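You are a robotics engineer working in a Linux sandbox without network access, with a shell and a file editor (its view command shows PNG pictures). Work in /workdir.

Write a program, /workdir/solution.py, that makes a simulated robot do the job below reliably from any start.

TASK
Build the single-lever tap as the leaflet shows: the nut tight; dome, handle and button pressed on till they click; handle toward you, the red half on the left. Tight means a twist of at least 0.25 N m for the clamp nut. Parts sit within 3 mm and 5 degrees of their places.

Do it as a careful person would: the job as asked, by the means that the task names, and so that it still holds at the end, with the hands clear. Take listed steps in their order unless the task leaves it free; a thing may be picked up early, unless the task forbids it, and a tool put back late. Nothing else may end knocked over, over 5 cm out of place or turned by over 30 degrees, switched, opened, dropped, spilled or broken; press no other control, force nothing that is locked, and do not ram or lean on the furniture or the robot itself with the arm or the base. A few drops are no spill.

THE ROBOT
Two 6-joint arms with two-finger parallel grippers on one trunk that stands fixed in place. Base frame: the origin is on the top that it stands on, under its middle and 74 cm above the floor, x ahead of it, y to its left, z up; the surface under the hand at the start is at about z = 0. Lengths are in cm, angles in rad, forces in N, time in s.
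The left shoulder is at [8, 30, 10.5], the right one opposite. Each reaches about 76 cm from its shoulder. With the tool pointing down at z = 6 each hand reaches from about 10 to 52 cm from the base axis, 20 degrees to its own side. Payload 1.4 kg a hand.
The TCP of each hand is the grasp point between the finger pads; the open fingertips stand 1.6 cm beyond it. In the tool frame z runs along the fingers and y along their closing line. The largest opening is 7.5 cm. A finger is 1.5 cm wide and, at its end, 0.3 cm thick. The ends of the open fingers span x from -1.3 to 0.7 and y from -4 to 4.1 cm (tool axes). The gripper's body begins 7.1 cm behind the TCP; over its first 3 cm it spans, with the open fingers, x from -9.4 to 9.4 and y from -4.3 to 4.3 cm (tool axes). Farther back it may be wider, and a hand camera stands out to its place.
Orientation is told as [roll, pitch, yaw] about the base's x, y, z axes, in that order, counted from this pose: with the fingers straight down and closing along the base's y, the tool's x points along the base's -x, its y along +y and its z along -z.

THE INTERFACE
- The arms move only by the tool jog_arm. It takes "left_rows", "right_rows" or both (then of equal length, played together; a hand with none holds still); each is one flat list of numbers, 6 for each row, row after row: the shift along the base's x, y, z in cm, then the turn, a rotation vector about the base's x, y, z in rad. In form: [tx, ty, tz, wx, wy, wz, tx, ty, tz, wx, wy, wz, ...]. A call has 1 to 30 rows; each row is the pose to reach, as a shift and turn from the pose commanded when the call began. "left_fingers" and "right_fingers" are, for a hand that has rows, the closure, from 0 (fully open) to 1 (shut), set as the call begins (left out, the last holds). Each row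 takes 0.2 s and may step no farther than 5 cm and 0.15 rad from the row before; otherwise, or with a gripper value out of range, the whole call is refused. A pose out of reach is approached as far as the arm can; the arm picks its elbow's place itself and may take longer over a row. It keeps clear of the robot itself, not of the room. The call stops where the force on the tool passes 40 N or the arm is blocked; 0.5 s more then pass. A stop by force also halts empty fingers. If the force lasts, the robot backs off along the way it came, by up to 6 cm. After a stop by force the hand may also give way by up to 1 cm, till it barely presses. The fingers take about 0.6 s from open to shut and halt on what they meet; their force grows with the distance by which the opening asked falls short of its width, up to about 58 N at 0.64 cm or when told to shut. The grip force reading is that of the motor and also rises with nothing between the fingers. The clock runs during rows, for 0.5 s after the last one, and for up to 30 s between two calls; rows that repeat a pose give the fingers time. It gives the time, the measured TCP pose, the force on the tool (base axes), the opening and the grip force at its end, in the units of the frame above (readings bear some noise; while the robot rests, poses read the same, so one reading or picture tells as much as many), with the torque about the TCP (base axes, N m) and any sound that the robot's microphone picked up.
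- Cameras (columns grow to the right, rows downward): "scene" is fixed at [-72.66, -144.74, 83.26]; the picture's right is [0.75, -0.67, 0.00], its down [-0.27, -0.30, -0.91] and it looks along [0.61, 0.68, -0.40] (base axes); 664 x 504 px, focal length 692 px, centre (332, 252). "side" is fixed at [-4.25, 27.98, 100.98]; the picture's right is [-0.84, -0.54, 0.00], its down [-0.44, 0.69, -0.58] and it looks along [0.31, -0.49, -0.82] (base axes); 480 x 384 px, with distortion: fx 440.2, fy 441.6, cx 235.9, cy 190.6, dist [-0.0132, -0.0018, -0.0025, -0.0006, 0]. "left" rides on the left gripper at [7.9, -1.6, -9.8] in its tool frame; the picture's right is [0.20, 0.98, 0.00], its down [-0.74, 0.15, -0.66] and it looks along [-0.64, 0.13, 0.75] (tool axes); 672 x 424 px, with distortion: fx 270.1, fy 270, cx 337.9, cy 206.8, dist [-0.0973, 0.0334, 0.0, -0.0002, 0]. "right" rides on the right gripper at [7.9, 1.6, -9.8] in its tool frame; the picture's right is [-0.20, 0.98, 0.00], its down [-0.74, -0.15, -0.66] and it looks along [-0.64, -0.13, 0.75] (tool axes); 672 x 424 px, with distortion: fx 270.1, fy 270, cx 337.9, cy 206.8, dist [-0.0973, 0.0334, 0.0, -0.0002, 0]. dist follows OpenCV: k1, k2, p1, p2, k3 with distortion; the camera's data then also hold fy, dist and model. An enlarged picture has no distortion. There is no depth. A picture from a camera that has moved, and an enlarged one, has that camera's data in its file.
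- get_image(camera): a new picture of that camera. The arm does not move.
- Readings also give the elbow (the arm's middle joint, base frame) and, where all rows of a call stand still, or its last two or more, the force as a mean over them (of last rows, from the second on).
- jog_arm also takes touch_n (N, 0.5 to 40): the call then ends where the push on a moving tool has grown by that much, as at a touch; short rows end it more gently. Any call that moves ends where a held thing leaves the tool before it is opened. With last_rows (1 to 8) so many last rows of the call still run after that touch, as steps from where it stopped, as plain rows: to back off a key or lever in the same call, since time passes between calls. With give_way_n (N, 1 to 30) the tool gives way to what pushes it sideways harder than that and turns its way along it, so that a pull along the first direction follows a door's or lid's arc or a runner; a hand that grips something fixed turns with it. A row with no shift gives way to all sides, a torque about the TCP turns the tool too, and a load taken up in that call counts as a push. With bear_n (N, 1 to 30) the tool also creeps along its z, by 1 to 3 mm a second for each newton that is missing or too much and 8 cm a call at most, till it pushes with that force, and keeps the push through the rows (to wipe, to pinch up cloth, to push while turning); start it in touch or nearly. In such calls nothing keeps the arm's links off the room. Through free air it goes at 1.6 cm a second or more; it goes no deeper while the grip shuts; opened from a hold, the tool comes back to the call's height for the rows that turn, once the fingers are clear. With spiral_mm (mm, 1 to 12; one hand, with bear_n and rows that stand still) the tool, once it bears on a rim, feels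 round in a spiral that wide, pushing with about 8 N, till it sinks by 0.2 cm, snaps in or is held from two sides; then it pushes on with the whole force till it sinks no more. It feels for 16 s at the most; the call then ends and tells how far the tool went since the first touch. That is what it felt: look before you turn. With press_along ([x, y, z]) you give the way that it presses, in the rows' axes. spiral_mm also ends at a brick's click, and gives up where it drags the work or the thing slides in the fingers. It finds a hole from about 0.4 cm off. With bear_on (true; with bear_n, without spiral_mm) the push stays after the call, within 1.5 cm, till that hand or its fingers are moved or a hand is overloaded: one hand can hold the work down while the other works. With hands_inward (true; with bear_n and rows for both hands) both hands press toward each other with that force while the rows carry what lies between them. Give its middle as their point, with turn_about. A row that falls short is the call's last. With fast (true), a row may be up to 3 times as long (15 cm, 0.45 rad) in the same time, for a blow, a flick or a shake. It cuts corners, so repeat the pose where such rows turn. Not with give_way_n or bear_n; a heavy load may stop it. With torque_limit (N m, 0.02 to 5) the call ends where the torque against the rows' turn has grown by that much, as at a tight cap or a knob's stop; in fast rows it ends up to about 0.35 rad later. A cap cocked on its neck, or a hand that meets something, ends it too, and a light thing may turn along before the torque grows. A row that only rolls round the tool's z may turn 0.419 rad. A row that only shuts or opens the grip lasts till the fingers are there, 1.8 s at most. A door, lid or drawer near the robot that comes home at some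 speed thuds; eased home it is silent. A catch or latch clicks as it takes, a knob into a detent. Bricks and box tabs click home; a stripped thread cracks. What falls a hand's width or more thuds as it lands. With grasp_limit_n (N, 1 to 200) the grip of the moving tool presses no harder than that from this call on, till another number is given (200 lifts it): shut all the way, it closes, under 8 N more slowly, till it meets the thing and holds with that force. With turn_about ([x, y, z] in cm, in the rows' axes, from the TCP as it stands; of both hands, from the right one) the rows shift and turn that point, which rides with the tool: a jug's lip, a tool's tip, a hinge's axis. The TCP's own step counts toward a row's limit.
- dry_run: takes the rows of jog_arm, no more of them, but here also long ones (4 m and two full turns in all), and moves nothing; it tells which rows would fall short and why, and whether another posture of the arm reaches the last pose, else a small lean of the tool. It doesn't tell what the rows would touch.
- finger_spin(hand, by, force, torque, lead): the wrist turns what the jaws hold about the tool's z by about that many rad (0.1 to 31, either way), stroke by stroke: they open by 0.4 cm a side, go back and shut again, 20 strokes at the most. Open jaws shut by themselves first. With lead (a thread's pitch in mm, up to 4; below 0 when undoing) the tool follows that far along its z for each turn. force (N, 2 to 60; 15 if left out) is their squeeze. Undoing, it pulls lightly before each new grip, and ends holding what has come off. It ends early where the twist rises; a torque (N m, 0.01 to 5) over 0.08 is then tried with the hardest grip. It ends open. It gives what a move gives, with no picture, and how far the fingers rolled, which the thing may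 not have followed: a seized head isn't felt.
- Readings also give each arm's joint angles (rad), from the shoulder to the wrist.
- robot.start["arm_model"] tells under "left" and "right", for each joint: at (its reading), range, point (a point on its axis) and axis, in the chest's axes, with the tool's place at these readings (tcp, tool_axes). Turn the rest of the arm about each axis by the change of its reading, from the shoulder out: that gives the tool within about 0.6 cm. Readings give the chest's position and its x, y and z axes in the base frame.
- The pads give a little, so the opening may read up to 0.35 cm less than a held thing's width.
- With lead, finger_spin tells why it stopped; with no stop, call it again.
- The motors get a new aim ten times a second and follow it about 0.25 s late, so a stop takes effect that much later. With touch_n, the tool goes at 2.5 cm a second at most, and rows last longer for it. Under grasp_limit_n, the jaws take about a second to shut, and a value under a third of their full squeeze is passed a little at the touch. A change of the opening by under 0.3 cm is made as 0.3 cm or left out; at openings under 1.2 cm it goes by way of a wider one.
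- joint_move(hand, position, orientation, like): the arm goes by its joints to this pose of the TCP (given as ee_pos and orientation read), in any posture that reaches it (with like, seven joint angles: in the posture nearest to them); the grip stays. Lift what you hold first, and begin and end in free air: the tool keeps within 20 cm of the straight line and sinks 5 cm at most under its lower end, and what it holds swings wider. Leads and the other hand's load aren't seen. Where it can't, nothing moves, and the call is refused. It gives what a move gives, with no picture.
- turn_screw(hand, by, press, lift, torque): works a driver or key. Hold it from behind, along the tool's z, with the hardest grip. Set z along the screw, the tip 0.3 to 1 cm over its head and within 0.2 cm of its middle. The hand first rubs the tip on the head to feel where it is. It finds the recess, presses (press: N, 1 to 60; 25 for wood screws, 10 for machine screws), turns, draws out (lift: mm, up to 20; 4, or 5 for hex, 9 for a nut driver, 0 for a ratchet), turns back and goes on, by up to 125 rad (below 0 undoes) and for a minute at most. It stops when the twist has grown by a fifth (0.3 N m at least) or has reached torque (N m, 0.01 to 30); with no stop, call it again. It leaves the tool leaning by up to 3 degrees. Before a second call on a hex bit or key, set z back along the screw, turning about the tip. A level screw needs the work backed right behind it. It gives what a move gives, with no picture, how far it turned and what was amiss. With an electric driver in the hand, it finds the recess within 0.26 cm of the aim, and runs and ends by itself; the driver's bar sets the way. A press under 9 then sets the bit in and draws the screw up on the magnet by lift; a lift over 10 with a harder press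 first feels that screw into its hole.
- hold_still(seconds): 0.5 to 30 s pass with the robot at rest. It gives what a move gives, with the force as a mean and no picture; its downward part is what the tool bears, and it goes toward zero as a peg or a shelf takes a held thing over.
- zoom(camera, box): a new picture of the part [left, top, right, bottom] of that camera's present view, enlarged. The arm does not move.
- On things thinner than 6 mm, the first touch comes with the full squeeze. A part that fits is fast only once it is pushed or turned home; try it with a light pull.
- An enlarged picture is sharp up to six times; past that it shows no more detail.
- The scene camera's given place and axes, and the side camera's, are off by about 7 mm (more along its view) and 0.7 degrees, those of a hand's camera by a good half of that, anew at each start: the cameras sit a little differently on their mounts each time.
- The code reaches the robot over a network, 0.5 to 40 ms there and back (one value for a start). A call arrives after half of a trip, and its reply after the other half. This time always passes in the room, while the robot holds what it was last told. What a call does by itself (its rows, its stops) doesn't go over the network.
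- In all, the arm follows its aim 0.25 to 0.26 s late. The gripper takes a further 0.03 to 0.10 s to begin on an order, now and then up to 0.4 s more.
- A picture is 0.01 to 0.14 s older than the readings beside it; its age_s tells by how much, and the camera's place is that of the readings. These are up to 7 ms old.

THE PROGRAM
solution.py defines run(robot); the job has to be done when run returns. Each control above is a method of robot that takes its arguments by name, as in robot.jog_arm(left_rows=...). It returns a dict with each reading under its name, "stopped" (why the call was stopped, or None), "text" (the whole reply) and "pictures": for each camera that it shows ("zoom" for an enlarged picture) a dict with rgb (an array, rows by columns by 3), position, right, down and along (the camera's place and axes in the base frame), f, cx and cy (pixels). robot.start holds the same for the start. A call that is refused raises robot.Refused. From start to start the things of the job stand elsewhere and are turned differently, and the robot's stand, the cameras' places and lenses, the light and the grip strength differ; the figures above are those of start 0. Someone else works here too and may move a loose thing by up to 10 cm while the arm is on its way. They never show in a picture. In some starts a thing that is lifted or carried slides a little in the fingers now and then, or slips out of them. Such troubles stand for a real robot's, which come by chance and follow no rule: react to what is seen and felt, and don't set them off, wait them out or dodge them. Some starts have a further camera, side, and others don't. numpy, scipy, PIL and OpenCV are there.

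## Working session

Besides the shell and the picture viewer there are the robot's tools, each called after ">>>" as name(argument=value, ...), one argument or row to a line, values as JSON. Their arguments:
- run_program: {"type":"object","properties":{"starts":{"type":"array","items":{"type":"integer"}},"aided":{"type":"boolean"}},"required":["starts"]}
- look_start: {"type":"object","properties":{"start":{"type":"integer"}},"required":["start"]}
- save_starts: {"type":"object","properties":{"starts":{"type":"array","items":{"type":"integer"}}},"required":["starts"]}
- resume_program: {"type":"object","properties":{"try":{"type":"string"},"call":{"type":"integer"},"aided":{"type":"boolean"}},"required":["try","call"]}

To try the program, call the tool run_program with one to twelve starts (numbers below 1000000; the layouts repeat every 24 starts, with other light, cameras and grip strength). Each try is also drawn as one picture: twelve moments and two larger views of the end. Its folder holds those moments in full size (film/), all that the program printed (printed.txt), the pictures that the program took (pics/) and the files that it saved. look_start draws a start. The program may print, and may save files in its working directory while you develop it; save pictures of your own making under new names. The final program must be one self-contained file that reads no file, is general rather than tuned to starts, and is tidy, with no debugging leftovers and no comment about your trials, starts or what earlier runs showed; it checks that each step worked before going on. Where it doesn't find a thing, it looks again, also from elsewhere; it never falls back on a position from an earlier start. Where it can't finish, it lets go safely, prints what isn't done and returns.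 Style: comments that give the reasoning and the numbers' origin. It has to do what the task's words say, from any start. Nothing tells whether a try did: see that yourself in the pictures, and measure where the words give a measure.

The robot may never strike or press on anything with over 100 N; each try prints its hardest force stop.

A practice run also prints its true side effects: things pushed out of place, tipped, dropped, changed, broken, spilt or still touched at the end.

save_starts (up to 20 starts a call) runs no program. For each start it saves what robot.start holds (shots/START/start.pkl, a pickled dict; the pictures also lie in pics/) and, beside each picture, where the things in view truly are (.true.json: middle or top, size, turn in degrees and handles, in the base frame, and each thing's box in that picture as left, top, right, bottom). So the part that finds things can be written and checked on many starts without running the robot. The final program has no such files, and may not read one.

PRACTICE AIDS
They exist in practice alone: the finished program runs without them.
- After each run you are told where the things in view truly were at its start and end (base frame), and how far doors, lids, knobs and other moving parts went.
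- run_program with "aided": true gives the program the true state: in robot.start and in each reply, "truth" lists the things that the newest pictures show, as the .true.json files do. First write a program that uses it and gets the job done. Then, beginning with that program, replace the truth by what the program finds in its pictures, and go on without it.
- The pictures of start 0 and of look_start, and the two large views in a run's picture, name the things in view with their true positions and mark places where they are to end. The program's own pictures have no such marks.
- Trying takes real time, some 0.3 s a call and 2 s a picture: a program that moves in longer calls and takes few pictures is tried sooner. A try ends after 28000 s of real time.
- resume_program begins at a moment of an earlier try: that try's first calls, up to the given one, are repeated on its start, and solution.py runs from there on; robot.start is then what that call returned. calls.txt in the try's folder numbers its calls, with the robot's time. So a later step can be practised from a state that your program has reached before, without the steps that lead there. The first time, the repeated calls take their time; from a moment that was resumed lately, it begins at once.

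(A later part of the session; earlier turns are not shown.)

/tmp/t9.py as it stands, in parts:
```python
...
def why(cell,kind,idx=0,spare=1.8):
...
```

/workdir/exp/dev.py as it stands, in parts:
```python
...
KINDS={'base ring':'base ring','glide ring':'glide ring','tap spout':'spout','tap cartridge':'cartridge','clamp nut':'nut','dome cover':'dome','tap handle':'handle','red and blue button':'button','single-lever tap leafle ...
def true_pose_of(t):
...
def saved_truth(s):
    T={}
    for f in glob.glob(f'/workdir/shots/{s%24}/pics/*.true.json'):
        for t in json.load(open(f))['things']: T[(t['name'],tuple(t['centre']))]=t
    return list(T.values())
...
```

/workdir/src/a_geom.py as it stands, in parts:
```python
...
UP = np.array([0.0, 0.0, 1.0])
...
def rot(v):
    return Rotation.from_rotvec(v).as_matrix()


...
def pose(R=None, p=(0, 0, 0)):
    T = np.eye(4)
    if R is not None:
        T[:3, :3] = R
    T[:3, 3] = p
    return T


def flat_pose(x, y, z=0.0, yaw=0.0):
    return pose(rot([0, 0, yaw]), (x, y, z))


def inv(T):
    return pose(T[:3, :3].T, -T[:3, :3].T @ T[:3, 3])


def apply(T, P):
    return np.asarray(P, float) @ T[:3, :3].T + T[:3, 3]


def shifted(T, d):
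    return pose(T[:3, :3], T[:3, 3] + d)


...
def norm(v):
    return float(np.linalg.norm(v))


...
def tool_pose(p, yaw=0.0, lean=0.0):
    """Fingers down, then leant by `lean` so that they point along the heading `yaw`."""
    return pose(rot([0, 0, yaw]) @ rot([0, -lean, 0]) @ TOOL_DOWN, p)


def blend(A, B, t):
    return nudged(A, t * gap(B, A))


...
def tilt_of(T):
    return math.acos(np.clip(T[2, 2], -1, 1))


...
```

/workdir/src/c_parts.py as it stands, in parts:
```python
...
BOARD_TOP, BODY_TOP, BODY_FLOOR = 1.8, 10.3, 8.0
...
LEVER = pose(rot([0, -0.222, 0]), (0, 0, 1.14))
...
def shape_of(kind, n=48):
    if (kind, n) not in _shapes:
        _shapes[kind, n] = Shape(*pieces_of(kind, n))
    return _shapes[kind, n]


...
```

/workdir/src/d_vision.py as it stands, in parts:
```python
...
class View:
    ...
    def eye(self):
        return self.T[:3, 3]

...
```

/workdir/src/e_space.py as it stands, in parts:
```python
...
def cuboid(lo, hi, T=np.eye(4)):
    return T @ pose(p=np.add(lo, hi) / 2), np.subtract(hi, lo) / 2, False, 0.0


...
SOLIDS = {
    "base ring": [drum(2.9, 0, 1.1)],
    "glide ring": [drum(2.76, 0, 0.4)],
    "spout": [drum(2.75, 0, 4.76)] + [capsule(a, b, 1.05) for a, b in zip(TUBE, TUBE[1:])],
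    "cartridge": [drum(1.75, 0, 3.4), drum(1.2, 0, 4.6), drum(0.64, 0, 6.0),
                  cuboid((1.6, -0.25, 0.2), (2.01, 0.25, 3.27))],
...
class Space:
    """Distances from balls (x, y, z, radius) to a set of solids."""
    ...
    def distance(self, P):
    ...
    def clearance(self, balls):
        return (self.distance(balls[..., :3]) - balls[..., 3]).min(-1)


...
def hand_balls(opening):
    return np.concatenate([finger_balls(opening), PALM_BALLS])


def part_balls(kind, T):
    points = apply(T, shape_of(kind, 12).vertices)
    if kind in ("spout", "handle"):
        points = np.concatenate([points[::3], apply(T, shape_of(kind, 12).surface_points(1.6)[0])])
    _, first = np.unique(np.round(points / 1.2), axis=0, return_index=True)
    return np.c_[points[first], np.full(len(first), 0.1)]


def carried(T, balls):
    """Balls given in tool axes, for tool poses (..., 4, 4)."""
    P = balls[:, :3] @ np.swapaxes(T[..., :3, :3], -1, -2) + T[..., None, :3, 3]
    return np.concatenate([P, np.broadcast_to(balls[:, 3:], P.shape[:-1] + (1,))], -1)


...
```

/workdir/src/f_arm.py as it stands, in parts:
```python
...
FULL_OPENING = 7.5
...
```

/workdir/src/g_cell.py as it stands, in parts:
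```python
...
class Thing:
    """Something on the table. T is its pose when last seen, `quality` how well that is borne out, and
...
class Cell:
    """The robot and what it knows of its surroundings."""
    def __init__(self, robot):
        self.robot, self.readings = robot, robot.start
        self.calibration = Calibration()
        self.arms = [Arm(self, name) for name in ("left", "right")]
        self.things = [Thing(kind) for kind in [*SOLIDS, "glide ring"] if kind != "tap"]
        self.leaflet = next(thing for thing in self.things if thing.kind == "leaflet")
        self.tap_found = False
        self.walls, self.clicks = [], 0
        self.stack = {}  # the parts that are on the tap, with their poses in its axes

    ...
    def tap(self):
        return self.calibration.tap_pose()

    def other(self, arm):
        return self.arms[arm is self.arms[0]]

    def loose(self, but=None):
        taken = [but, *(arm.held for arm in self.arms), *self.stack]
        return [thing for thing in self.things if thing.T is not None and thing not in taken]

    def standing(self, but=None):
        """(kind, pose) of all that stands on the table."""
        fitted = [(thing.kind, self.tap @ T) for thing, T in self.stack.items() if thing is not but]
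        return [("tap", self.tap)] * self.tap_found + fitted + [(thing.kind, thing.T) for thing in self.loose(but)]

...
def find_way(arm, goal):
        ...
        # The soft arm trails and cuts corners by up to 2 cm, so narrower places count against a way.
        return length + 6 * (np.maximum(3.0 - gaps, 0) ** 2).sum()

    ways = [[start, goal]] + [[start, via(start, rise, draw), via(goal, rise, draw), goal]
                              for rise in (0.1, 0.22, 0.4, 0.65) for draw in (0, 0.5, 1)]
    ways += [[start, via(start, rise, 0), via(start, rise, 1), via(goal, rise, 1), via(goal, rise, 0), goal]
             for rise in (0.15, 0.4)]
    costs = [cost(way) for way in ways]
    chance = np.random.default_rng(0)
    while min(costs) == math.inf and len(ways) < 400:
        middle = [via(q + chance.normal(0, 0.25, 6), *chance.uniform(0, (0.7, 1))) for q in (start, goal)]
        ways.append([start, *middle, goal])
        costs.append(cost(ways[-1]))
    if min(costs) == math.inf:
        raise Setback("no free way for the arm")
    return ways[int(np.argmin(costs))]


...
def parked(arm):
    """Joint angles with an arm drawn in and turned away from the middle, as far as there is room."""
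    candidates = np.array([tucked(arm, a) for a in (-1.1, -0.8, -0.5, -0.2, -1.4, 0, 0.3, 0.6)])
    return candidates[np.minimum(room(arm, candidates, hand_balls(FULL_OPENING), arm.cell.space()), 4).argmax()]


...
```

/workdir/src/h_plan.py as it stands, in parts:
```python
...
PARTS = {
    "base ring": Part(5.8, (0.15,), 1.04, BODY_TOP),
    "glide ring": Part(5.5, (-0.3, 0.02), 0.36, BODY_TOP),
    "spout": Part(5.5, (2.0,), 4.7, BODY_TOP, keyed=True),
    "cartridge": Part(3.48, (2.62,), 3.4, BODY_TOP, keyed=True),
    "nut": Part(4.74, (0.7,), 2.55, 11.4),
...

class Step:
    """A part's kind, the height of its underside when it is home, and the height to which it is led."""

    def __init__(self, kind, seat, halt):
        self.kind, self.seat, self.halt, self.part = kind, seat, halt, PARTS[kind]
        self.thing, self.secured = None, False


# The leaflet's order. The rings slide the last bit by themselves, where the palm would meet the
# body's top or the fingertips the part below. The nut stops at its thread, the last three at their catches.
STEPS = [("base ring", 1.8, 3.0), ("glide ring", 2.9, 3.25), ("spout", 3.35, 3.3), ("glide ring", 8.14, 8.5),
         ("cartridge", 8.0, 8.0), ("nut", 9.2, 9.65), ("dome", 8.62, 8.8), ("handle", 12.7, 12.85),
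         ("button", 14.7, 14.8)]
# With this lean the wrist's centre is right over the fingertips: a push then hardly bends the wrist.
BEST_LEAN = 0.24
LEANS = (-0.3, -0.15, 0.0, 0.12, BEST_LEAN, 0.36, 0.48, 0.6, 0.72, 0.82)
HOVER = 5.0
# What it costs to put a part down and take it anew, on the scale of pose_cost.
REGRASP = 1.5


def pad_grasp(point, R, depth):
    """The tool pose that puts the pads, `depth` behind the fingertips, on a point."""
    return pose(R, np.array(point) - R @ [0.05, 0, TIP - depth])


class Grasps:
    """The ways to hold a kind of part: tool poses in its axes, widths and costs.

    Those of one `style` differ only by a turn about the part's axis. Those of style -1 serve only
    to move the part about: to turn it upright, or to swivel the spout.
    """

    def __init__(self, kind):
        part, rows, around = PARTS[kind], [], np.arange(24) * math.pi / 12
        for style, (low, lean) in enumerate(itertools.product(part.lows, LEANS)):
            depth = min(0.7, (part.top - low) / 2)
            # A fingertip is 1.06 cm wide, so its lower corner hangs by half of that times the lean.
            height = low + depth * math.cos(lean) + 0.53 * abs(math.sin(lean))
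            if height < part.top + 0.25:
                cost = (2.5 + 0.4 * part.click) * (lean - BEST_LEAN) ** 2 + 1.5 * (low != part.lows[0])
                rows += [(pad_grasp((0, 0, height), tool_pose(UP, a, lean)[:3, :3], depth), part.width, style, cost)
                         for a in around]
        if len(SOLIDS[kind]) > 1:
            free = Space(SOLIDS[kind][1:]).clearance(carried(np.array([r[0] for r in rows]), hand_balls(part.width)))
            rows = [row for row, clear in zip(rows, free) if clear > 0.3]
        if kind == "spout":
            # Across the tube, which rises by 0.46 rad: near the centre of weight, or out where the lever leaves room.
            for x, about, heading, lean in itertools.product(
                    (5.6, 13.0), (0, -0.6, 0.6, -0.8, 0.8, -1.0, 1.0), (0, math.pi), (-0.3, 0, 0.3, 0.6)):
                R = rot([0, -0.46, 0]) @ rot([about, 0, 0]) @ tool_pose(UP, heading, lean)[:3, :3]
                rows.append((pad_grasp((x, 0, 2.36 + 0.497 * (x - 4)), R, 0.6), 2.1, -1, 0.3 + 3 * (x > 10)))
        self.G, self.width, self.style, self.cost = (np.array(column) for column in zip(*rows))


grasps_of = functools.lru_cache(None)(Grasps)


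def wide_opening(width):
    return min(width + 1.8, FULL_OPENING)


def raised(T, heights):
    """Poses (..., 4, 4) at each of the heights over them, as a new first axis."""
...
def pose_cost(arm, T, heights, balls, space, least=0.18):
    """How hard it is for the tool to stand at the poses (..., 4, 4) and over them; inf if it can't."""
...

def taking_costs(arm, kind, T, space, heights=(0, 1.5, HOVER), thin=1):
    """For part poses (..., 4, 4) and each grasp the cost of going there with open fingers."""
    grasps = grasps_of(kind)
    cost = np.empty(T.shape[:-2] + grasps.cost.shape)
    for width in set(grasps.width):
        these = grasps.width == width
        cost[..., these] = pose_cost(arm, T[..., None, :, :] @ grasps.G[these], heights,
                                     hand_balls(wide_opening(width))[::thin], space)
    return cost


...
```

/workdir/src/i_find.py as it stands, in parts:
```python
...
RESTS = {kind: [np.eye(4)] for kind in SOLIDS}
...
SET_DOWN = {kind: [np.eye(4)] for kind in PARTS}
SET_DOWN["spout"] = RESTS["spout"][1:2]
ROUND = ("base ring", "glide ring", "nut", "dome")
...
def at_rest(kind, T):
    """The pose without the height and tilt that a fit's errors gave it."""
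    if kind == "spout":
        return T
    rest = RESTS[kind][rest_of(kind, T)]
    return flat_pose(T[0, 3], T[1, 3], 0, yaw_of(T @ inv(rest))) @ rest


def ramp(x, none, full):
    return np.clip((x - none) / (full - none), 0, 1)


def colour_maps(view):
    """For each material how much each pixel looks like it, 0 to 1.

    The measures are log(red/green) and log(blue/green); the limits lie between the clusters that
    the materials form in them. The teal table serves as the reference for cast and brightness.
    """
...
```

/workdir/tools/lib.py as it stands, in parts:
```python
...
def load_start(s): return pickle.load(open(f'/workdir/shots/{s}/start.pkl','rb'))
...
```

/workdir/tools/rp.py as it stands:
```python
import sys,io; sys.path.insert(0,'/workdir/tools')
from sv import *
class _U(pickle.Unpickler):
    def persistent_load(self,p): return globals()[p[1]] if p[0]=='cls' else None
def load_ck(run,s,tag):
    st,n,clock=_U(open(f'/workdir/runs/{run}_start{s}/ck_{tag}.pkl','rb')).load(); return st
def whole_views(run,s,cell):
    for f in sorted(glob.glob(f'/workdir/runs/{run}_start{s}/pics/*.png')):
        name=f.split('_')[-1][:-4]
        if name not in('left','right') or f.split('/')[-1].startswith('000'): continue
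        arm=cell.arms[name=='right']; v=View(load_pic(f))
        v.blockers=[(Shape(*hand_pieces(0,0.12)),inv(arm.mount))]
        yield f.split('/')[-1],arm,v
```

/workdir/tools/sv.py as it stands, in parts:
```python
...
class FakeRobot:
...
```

```bash
cd /workdir; python - <<'EOF'
p='src/h_plan.py'; s=open(p).read()
a=s.index('class Step:'); b=s.index("# The leaflet's order")
s=s[:a]+'''class Step:
    """A part's kind, the height of its underside when it is home, and the height to which it is led.

    A part that is screwed or clicks is `secured` once that has been felt or heard.
    """

    def __init__(self, kind, seat, halt):
        self.kind, self.seat, self.halt, self.part = kind, seat, halt, PARTS[kind]
        self.thing, self.secured, self.setbacks = None, kind != "nut" and not self.part.click, 0

    def home(self, yaw=0.0):
        """The part's pose on the tap. The spout hangs in its play by the weight of its tube."""
        droop = pose(rot([0, 0.031, 0]), (-0.07, 0, 0)) if self.kind == "spout" else np.eye(4)
        return flat_pose(0, 0, self.seat, yaw) @ droop


'''+s[b:]
a=s.index('        if kind == "spout":\n            # Across'); b=s.index('grasps_of = ')
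s=s[:a]+'''        if kind == "spout":
            # Across the tube, which rises by 0.46 rad; the farther from the centre of weight, the worse.
            for x, about, heading, lean in itertools.product(
                    (6.0, 9.0, 13.0), (0, 0.6, 0.8, 1.0, 1.35, 1.57), (0, math.pi), (-0.3, 0, 0.3, 0.6)):
                for side in {about, -about}:
                    R = rot([0, -0.46, 0]) @ rot([side, 0, 0]) @ tool_pose(UP, heading, lean)[:3, :3]
                    rows.append((pad_grasp((x, 0, 2.36 + 0.497 * (x - 4)), R, 0.6), 2.1, -1, 0.4 * (x - 5)))
        if kind == "handle":
            for x, heading, lean in itertools.product((4.2, 6.5), (0, math.pi), (-0.2, 0.1, 0.35, 0.6, 0.8)):
                rows.append((pad_grasp(apply(LEVER, (x, 0, 0)), tool_pose(UP, heading, lean)[:3, :3], 0.5),
                             1.6, -1, 0.4 * (x - 3)))
        self.G, self.width, self.style, self.cost = (np.array(column) for column in zip(*rows))


'''+s[b:]
s=s.replace('''def wide_opening(width):
    return min(width + 1.8, FULL_OPENING)


''','')
s=s.replace("    to move the part about: to turn it upright, or to swivel the spout.","    to move the part about: to fetch it out of a corner, to stand it up or to swivel it.")
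a=s.index('def taking_costs')
s=s[:a]+'''def taking_costs(arm, kind, T, space, spare, heights=(0, 1.5, HOVER), thin=1):
    """For part poses (..., 4, 4) and each grasp the cost of going there, the fingers wider by `spare`."""
    grasps = grasps_of(kind)
    cost = np.empty(T.shape[:-2] + grasps.cost.shape)
    for width in set(grasps.width):
        these = grasps.width == width
        cost[..., these] = pose_cost(arm, T[..., None, :, :] @ grasps.G[these], heights,
                                     hand_balls(min(width + spare, FULL_OPENING))[::thin], space)
    return cost


def stack_top(cell, but=None):
    return max([BODY_TOP] + [T[2, 3] + shape_of(thing.kind).vertices[:, 2].max()
                             for thing, T in cell.stack.items() if thing.kind != "spout" and thing is not but])


def planning_space(cell, arm, but=None):
    return cell.space(arm, but, parked(cell.other(arm)))


class Plan:
    """The cheapest transfer of a thing, given for each arm and grasp the costs of the rest of the way.

    A final plan ends on the tap, and its target is in the tap's axes.
    """

    def __init__(self, cell, thing, taking, onward, targets, final):
        total, grasps = taking + onward, grasps_of(thing.kind)
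        spare, a, number = np.unravel_index(total.argmin(), total.shape)
        self.thing, self.arm, self.cost, self.final = thing, cell.arms[a], total.min(), final
        self.grasp, self.width, self.target = grasps.G[number], grasps.width[number], targets[a, number]
        self.opening = min(self.width + SPARES[spare], FULL_OPENING)


def reaching_costs(cell, thing, whim):
    """The cost of taking a thing, for each of the SPARES, arms and grasps.

    After a setback a random share, up to `whim`, leads to another grasp than the one that failed.
    """
    spaces = [planning_space(cell, arm) for arm in cell.arms]
    cost = np.array([[taking_costs(arm, thing.kind, cell.pose_of(thing), space, spare) + 0.8 * k
                      for arm, space in zip(cell.arms, spaces)] for k, spare in enumerate(SPARES)])
    return cost + whim * cell.chance.random(cost.shape[1:]) + whim * cell.chance.random((2, 1))


def turning_room(thing):
    """The nut needs room to be turned; 0.8 rad each way gives strokes of a quarter turn at least."""
    return (0, -0.8, 0.8) if thing.kind == "nut" else (0,)


def fitting_costs(cell, arm, thing, step):
    """For each grasp the cost of fitting the part with it, and the part's pose on the tap then."""
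    grasps, home = grasps_of(thing.kind), pose(p=(0, 0, step.seat))
    G, style = grasps.G, grasps.style
    heights = (max(LOWEST - step.seat, 0), stack_top(cell, thing) + 1.5 - step.seat)
    balls, space = hand_balls(step.part.width + 0.8), planning_space(cell, arm, thing)
    cost = np.max([pose_cost(arm, cell.tap @ flat_pose(0, 0, step.seat, turn) @ G, heights, balls, space)
                   for turn in turning_room(thing)], 0)
    cost = np.where(style >= 0, cost + grasps.cost, np.inf)
    best = np.arange(len(G))
    if not step.part.keyed:
        best = np.array([np.flatnonzero(style == s)[cost[style == s].argmin()] for s in style])
    return cost[best], home @ G[best] @ np.linalg.inv(G)


def placements(cell, thing):
    """Poses in which a part could be put down: at free spots between the things, which are surely on the table."""
    bases = np.array([arm.kin.base for arm in cell.arms])
    hull = cv2.convexHull(np.float32([*bases, *(T[:2, 3] for _, T in cell.standing())]))
    spots = np.array([(x, y, 0.5) for x in range(0, 70, 2) for y in range(-70, 71, 2)
                      if cv2.pointPolygonTest(hull, (x, y), True) > -2])
    space, shape = cell.space(but=thing), shape_of(thing.kind, 24)
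    reach = np.linalg.norm(spots[:, None, :2] - bases, axis=2)
    # Wide gaps are best, and about 38 cm from an arm's foot, or from both.
    worth = np.minimum(space.distance(spots) - shape.radius, 6) - 0.3 * np.abs(reach - 38).min(1)
    worth -= 0.08 * np.maximum(reach.max(1) - 45, 0)
    poses = []
    for _ in range(8):
        spot = spots[worth.argmax()]
        worth[np.linalg.norm(spots - spot, axis=1) < 7] = -np.inf
        for turn, rest in itertools.product(np.arange(12) * math.pi / 6, SET_DOWN[thing.kind]):
            T = flat_pose(*spot[:2], 0, turn) @ shifted(rest, -apply(rest, shape.middle) * (1, 1, 0))
            if space.clearance(part_balls(thing.kind, T)) > 1.5:
                poses.append(T)
    return np.array(poses).reshape(-1, 4, 4)


def onward_costs(cell, thing, direct):
    """For each arm and grasp the least cost of getting the part home over the table, and where it is put first."""
    poses, grasps = placements(cell, thing), grasps_of(thing.kind)
    if not len(poses):
        return np.full_like(direct, np.inf), np.zeros(direct.shape + (4, 4))
    # At a free spot every third ball of the hand tells enough; the part itself is in no grasp's way.
    there = np.array([taking_costs(arm, thing.kind, poses, planning_space(cell, arm, thing), SPARES[1], (0, HOVER), 3)
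                      for arm in cell.arms])
    holding = direct
    for _ in range(3):
        lying = (there + holding[:, None]).min((0, 2))
        via = there + lying[:, None] + REGRASP + np.where(grasps.style < 0, grasps.cost, grasps.cost / 3)
        holding = np.minimum(direct, via.min(1))
    return via.min(1), poses[via.argmin(1)]


def plan_fitting(cell, thing, step):
    """The way of a loose part onto the tap: straight, or first to where it can be taken better."""
    taking = reaching_costs(cell, thing, 0.5 * step.setbacks)
    direct, targets = (np.array(column) for column in zip(*(fitting_costs(cell, arm, thing, step) for arm in cell.arms)))
    plans = [Plan(cell, thing, taking, direct, targets, True)]
    if plans[0].cost > taking.min() + direct.min() + REGRASP + 1:
        plans.append(Plan(cell, thing, taking, *onward_costs(cell, thing, direct), False))
    return min(plans, key=lambda plan: plan.cost)


def plan_on_tap(cell, step, target, swivel):
    """A grasp for a part that is on the tap, to swivel it or else to push it on to the target."""
    thing, grasps = step.thing, grasps_of(step.kind)
    lowest = shifted(target, max(LOWEST - target[2, 3], 0) * UP)
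    way = np.array([cell.tap @ flat_pose(0, 0, 0, turn) @ blend(cell.stack[thing], lowest, share)
                    for share in (0.5, 1) for turn in turning_room(thing)])
    onward = np.array([taking_costs(arm, step.kind, way, planning_space(cell, arm, thing), SPARES[1], (0, 3)).max(0)
                       for arm in cell.arms])
    onward += np.where(grasps.style < 0, 0 if swivel else np.inf, grasps.cost)
    return Plan(cell, thing, reaching_costs(cell, thing, 0.5 * step.setbacks), onward,
                np.broadcast_to(target, onward.shape + (4, 4)), True)
'''
s=s.replace('''HOVER = 5.0
''','''HOVER = 5.0
# The fingers come this much wider than the part; the second figure is for where things stand close.
SPARES = (1.8, 0.9)
# With a ring any lower than this, the palm comes near the body's top.
LOWEST = 3.4
''').replace("REGRASP = 1.5","REGRASP = 2.0")
s=s.replace('''        self.G, self.width, self.style, self.cost = (np.array(column) for column in zip(*rows))
''','''        own = Space(SOLIDS[kind])
        rows = [row for row in rows
                if row[2] >= 0 or own.clearance(carried(row[0], hand_balls(row[1] + SPARES[1]))) > 0.25]
        self.G, self.width, self.style, self.cost = (np.array(column) for column in zip(*rows))
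''')
open(p,'w').write(s)
p='src/i_find.py'; s=open(p).read()
s=s.replace('SET_DOWN["spout"] = RESTS["spout"][1:2]','SET_DOWN["spout"] = RESTS["spout"][1:4]')
open(p,'w').write(s)
p='src/g_cell.py'; s=open(p).read()
s=s.replace('''        self.walls, self.clicks = [], 0
''','''        self.walls, self.clicks, self.chance = [], 0, np.random.default_rng(0)
''')
s=s.replace('''    def loose(self, but=None):''','''    def pose_of(self, thing):
        return self.tap @ self.stack[thing] if thing in self.stack else thing.T

    def loose(self, but=None):''')
s=s.replace('''    chance = np.random.default_rng(0)
''','''    chance = arm.cell.chance
''')
open(p,'w').write(s)
EOF
cat > tools/plans.py <<'EOF'
import sys,re; sys.path.insert(0,'/workdir/tools')
from rp import *
TAPS=json.load(open('/workdir/tools/taps.json'))
def make(s):
    if os.path.exists(f'/workdir/runs/018_start{s}'):
        cell=load_ck('018',s,'survey')['cell']; cell.chance=np.random.default_rng(0)
        for t in cell.things:
            if t.T is None: t.T=[true_pose_of(u) for u in saved_truth(s) if KINDS[u['name']]==t.kind][0]
        if not cell.walls: cell.calibration.x[-1]=TAPS[str(s)][2]
    else:
        cell=Cell(FakeRobot(load_start(s))); cell.things=[]
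        for t in saved_truth(s):
            th=Thing(KINDS[t['name']]); th.T=true_pose_of(t); th.quality=1; cell.things.append(th)
        cell.calibration.x[-3:]=TAPS[str(s)]; cell.tap_found=True
    L=[t for t in cell.things if t.kind=='leaflet'][0]
    rear = apply(inv(cell.tap) @ L.T, [(-19.3, -21, 0), (-19.3, 21, 0)])[:, 0].min()
    cell.walls = [cuboid((rear - 100, -200, -10), (rear + 3, 200, 200), cell.tap)]
    return cell
if __name__=='__main__':
  for s in map(int,sys.argv[1:]):
    cell=make(s); out=[]; t0=time.time(); steps=[Step(*row) for row in STEPS]
    for step in steps:
        L=[t for t in cell.loose() if t.kind==step.kind]
        th=step.thing=min(L,key=lambda t:norm(t.T[:2,3]-cell.tap[:2,3])); txt=step.kind[:4]+':'
        for k in range(4):
            p=plan_fitting(cell,th,step)
            if p.cost==math.inf: txt+='NONE'; break
            txt+='%s%.1f(%.2f%s)'%(p.arm.name[0],p.cost,tilt_of(-p.grasp) if p.final else tilt_of(-th.T@p.grasp),'n' if p.opening-p.width<1 else '')
            if p.final: break
            th.T=p.target; txt+='>[%d,%d]'%tuple(p.target[:2,3])
        cell.stack[th]=step.home(); out.append(txt)
        if step.kind=='cartridge' or step.kind=='button': out.append('sw[%s]'%' '.join('%.1f'%plan_on_tap(cell,steps[2],steps[2].home(a),True).cost for a in (-.5,.1,.5)))
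    out.append('h%.1f'%plan_on_tap(cell,steps[7],steps[7].home(.2),True).cost)
    print(s,'%.0fs'%(time.time()-t0),' '.join(out),flush=True)
EOF
(python tools/plans.py 0 1 2 3 4 5 6 7 8 9 10 11 > /tmp/a.txt 2>&1 & python tools/plans.py 12 13 14 15 16 17 18 19 20 21 22 23 > /tmp/b.txt 2>&1; wait); cat /tmp/a.txt /tmp/b.txt
```

```text
0 11s base:r1.2(0.36) glid:r1.8(0.36) spou:l9.1(0.52)>[27,8]r4.7(0.85)>[49,-60]r0.9(0.36) glid:r1.5(0.36) cart:r4.4(0.72)>[40,-47]r1.6(0.36) sw[1.1 1.0 1.0] nut:r1.6(0.36) dome:r1.2(0.36) hand:r1.5(0.36) butt:r5.3(0.60n) sw[inf 2.2 inf] h0.7
1 5s base:l1.3(0.36) glid:l1.6(0.36) spou:l1.3(0.48) glid:l1.5(0.36) cart:r2.0(0.72) sw[1.0 1.1 1.3] nut:l1.4(0.48) dome:l1.2(0.36) hand:l2.2(0.24) butt:l6.5(0.00)>[18,6]l2.4(0.36) sw[2.1 2.3 inf] h0.8
2 10s base:l1.3(0.36) glid:l1.4(0.36) spou:l3.9(0.59)>[28,32]l1.2(0.36) glid:l1.5(0.48) cart:r3.9(0.48)>[15,5]l1.3(0.36) sw[1.3 1.1 1.0] nut:l1.3(0.48) dome:l1.3(0.24) hand:l1.4(0.36) butt:r5.8(0.48)>[34,4]l2.4(0.36) sw[2.9 2.4 inf] h0.8
3 10s base:l1.1(0.36) glid:l1.5(0.36) spou:l3.8(0.59)>[38,34]l1.1(0.36) glid:l1.7(0.60) cart:l4.1(0.36)>[17,3]l1.4(0.36) sw[1.3 1.1 1.0] nut:l1.3(0.48) dome:l7.5(0.30)>[16,2]l1.2(0.36) hand:l1.2(0.36) butt:l2.4(0.36) sw[inf 2.3 inf] h0.8
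4 9s base:l1.1(0.36) glid:l1.4(0.36) spou:l8.4(0.47)>[11,-2]l5.6(0.56)>[24,-10]l1.3(0.48) glid:l1.5(0.48) cart:l4.2(0.48)>[13,6]l1.6(0.36) sw[1.2 1.0 1.0] nut:l1.5(0.36) dome:l1.2(0.36) hand:l1.6(0.36) butt:l3.3(0.48) sw[inf 2.3 inf] h0.7
5 8s base:r1.2(0.36) glid:r1.6(0.36) spou:l7.3(0.65)>[11,-20]l4.8(0.85)>[22,-15]l1.1(0.48) glid:l1.8(0.36) cart:r1.6(0.36) sw[1.3 1.2 1.2] nut:r1.5(0.48) dome:r1.3(0.36) hand:l1.8(0.48) butt:r2.4(0.36) sw[3.5 2.4 2.3] h0.8
6 5s base:l1.2(0.24) glid:l1.4(0.36) spou:l4.0(0.33)>[21,-5]l1.0(0.36) glid:l1.4(0.36) cart:l1.4(0.36) sw[1.0 1.0 1.1] nut:l1.9(0.24) dome:l1.2(0.36) hand:l1.4(0.36) butt:l5.1(0.72) sw[inf 2.2 inf] h0.7
7 5s base:r1.4(0.36) glid:r1.4(0.36) spou:r1.1(0.36) glid:r1.9(0.36) cart:r1.3(0.36) sw[1.1 1.1 1.3] nut:r1.3(0.48) dome:r5.6(0.82) hand:r1.5(0.36) butt:r3.2(0.36) sw[inf 2.4 inf] h1.0
8 4s base:l1.2(0.36) glid:l1.4(0.36) spou:NONE glid:l1.5(0.36) cart:l2.7(0.12) sw[1.2 1.0 1.0] nut:l2.2(0.24) dome:l1.3(0.36) hand:l4.4(0.12)>[19,3]l1.3(0.36) butt:l2.4(0.36) sw[inf 2.2 inf] h0.7
9 2s base:l1.2(0.36) glid:l1.4(0.36) spou:l1.5(0.48) glid:l1.5(0.36) cart:l4.5(0.82) sw[1.2 1.0 1.0] nut:l1.4(0.48) dome:l1.2(0.36) hand:l3.1(0.12) butt:l2.5(0.36) sw[inf 2.3 inf] h0.7
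10 2s base:r1.2(0.36) glid:r1.5(0.36) spou:l1.2(0.48) glid:l1.6(0.36) cart:r2.0(0.36) sw[1.3 1.3 1.2] nut:r1.4(0.48) dome:r1.3(0.36) hand:r2.3(0.36) butt:r2.4(0.36) sw[2.7 2.5 2.3] h0.9
11 3s base:l1.6(0.60) glid:r1.4(0.36) spou:l4.1(0.61)>[-2,-16]r1.5(0.36) glid:r1.5(0.36) cart:NONE sw[1.3 1.1 1.0] nut:r2.0(0.36) dome:r1.2(0.36) hand:r1.5(0.36) butt:r2.5(0.36) sw[inf 2.2 2.1] h0.7
12 12s base:l1.1(0.36) glid:l1.5(0.36) spou:l10.2(0.75n)>[37,44]l4.6(0.65)>[36,-5]l0.9(0.36) glid:l1.7(0.48) cart:l1.4(0.36) sw[1.2 1.0 1.0] nut:l1.4(0.48) dome:r4.1(0.36)>[20,6]l1.2(0.36) hand:l1.6(0.36) butt:l3.4(0.60) sw[inf 2.3 inf] h0.8
13 3s base:r1.2(0.36) glid:l1.5(0.36) spou:l1.4(0.48) glid:l1.6(0.36) cart:NONE sw[1.3 1.2 1.2] nut:r1.5(0.48) dome:r1.4(0.36) hand:r1.7(0.36) butt:r2.9(0.36) sw[3.1 2.4 2.2] h0.9
14 8s base:l1.2(0.48) glid:r1.6(0.36) spou:l5.3(0.67)>[32,2]l1.3(0.48) glid:r1.8(0.48) cart:r2.9(0.15) sw[1.3 1.2 1.1] nut:r1.4(0.48) dome:r1.2(0.36) hand:r4.6(0.36)>[36,-34]r1.5(0.24) butt:r4.9(0.48) sw[3.2 2.1 1.9] h0.9
15 10s base:r1.1(0.36) glid:r1.6(0.36) spou:l7.6(0.28)>[13,-3]r4.8(0.65)>[44,-40]r1.0(0.36) glid:r1.7(0.24) cart:r1.7(0.48) sw[1.3 1.1 1.0] nut:r1.3(0.48) dome:r1.3(0.36) hand:r5.2(0.20)>[34,-43]r1.3(0.36) butt:r2.4(0.36) sw[inf 2.1 2.0] h0.8
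16 7s base:r1.2(0.36) glid:r1.5(0.36) spou:l1.2(0.48) glid:r1.5(0.48) cart:r4.1(0.48)>[44,-36]r1.4(0.48) sw[1.3 1.2 1.1] nut:r1.5(0.48) dome:r1.4(0.36) hand:r4.7(0.24)>[34,-33]r1.4(0.36) butt:r3.6(0.36) sw[inf 2.3 2.1] h0.8
17 2s base:l1.2(0.36) glid:l1.4(0.36) spou:l1.2(0.24) glid:l1.5(0.36) cart:l1.3(0.36) sw[1.3 1.0 1.0] nut:l1.6(0.36) dome:l1.2(0.36) hand:l1.3(0.36) butt:l2.3(0.36) sw[inf 2.2 inf] h0.7
18 8s base:r1.6(0.24) glid:NONE spou:l3.7(0.70)>[15,-14]r1.3(0.36) glid:NONE cart:l4.2(0.36)>[6,14]r1.5(0.48) sw[1.2 1.2 1.3] nut:r1.5(0.48) dome:r1.4(0.36) hand:r4.8(0.24)>[24,-4]r1.6(0.36) butt:r2.6(0.48) sw[1.8 1.5 1.4] h1.1
19 4s base:l1.2(0.36) glid:l1.5(0.36) spou:l1.2(0.36) glid:l1.5(0.36) cart:l1.4(0.36) sw[1.0 1.1 1.2] nut:l1.4(0.48) dome:r3.8(0.72) hand:l5.1(0.60)>[17,-10]l1.3(0.36) butt:l4.1(0.48) sw[2.1 2.2 inf] h0.8
20 3s base:l1.3(0.24) glid:l1.4(0.36) spou:l1.6(0.60) glid:l1.5(0.36) cart:l3.8(0.15) sw[1.3 1.1 1.0] nut:l1.6(0.36) dome:l2.0(0.48) hand:l2.6(0.24) butt:l2.4(0.36) sw[inf 2.3 inf] h0.8
21 8s base:l1.2(0.36) glid:l2.2(0.36) spou:l1.4(0.48) glid:l1.6(0.36) cart:l3.9(0.82n) sw[1.0 1.1 1.2] nut:r4.1(0.48)>[32,-2]l1.4(0.48) dome:r3.9(0.72) hand:l2.0(0.36) butt:l6.4(0.60)>[26,-6]l2.7(0.36) sw[2.1 2.2 inf] h0.8
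22 3s base:l1.1(0.36) glid:l1.5(0.36) spou:l2.5(0.72) glid:l1.5(0.36) cart:l1.5(0.24) sw[1.3 1.1 1.1] nut:l1.6(0.36) dome:l1.2(0.24) hand:l1.3(0.36) butt:l3.4(0.48) sw[inf 2.6 inf] h0.9
23 2s base:r1.2(0.36) glid:r1.5(0.48) spou:l1.4(0.48) glid:r2.1(0.72) cart:r1.4(0.48) sw[1.3 1.2 1.1] nut:r1.5(0.48) dome:r1.3(0.36) hand:r2.4(0.36) butt:r3.3(0.48) sw[inf 2.3 2.2] h0.8
```

```bash
cd /workdir; python - <<'EOF'
p='src/h_plan.py'; s=open(p).read()
a=s.index('        if kind == "spout":\n            # Across'); b=s.index('        if kind == "handle":')
s=s[:a]+'''        if kind == "spout":
            # Across the tube, which rises by 0.46 rad: from above, aslant, and from a side for when it lies.
            # The farther from the centre of weight, the worse.
            ways = [(0, lean) for lean in (0, 0.3, 0.6, 0.9, 1.2)] + [
                (side * about, lean) for side in (1, -1) for about in (0.6, 0.8, 1.0, 1.3, 1.57)
                for lean in (-0.3, 0, 0.3, 0.6, 0.85)]
            for x, heading, (about, lean) in itertools.product((6.0, 9.0, 13.0), (0, math.pi), ways):
                R = rot([0, -0.46, 0]) @ rot([about, 0, 0]) @ tool_pose(UP, heading, lean)[:3, :3]
                point = (x, 0, 2.36 + 0.497 * (x - 4))
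                rows.append((pad_grasp(point, R, 0.6 - 0.3 * abs(lean) * (about != 0)), 2.1, -1, 0.4 * (x - 5)))
'''+s[b:]
open(p,'w').write(s)
EOF
cat > /tmp/t15.py <<'EOF'
import sys; sys.path.insert(0,'/tmp')
from t9 import *
from plans import make
why(make(8),'spout',spare=.9); c=make(18); why(c,'glide ring',0,.9); why(c,'glide ring',1,.9)
EOF
python /tmp/t15.py;  python tools/plans.py 8 0
```

```text
== spout [74.625 26.715  2.447] [ 0.006 -1.    -0.005] tap [37.366 19.659]
left r 69 ik ok 31 best margin 1.2
    (0.31, 332, -1, [13.8, -0.9, 7.2], 0.85, [('spout', 0.31), ('peg board', 0.69)], 0.72)
    (0.27, 327, -1, [13.7, -0.8, 7.4], 0.88, [('peg board', 0.27), ('spout', 0.39)], 0.98)
    (0.1, 331, -1, [13.6, -1.0, 7.1], 0.6, [('peg board', 0.1), ('spout', 0.45)], 0.18)
right r 89 ik ok 0 best margin -0.85
== glide ring [61.953  6.318  1.6  ] [0. 0. 1.] tap [43.438 -7.742]
left r 61 ik ok 20 best margin 0.59
    (0.06, 453, 18, [-0.6, 0.6, 1.6], 0.72, [('ribbed board', 0.06), ('table', 1.91)], 0.2)
    (0.05, 477, 19, [-0.7, 0.7, 1.5], 0.82, [('ribbed board', 0.05), ('table', 1.9)], 0.48)
    (0.05, 476, 19, [-0.5, 0.9, 1.5], 0.82, [('ribbed board', 0.05), ('table', 1.9)], 0.22)
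right r 67 ik ok 0 best margin -0.34
== glide ring [70.958  7.562  1.6  ] [0. 0. 1.] tap [43.438 -7.742]
left r 69 ik ok 0 best margin -0.49
right r 75 ik ok 0 best margin -1.0
8 4s base:l1.2(0.36) glid:l1.4(0.36) spou:NONE glid:l1.5(0.36) cart:l2.7(0.12) sw[1.1 0.8 0.8] nut:l2.2(0.24) dome:l1.3(0.36) hand:l4.4(0.12)>[19,3]l1.3(0.36) butt:l2.4(0.36) sw[1.5 1.0 1.6] h0.7
0 7s base:r1.2(0.36) glid:r1.8(0.36) spou:l8.9(0.53)>[9,-14]l5.0(0.56)>[28,8]r1.0(0.36) glid:r1.5(0.36) cart:r4.4(0.72)>[40,-47]r1.6(0.36) sw[0.8 0.9 0.9] nut:r1.6(0.36) dome:r1.2(0.36) hand:r1.5(0.36) butt:r5.3(0.60n) sw[inf 2.2 inf] h0.7
```

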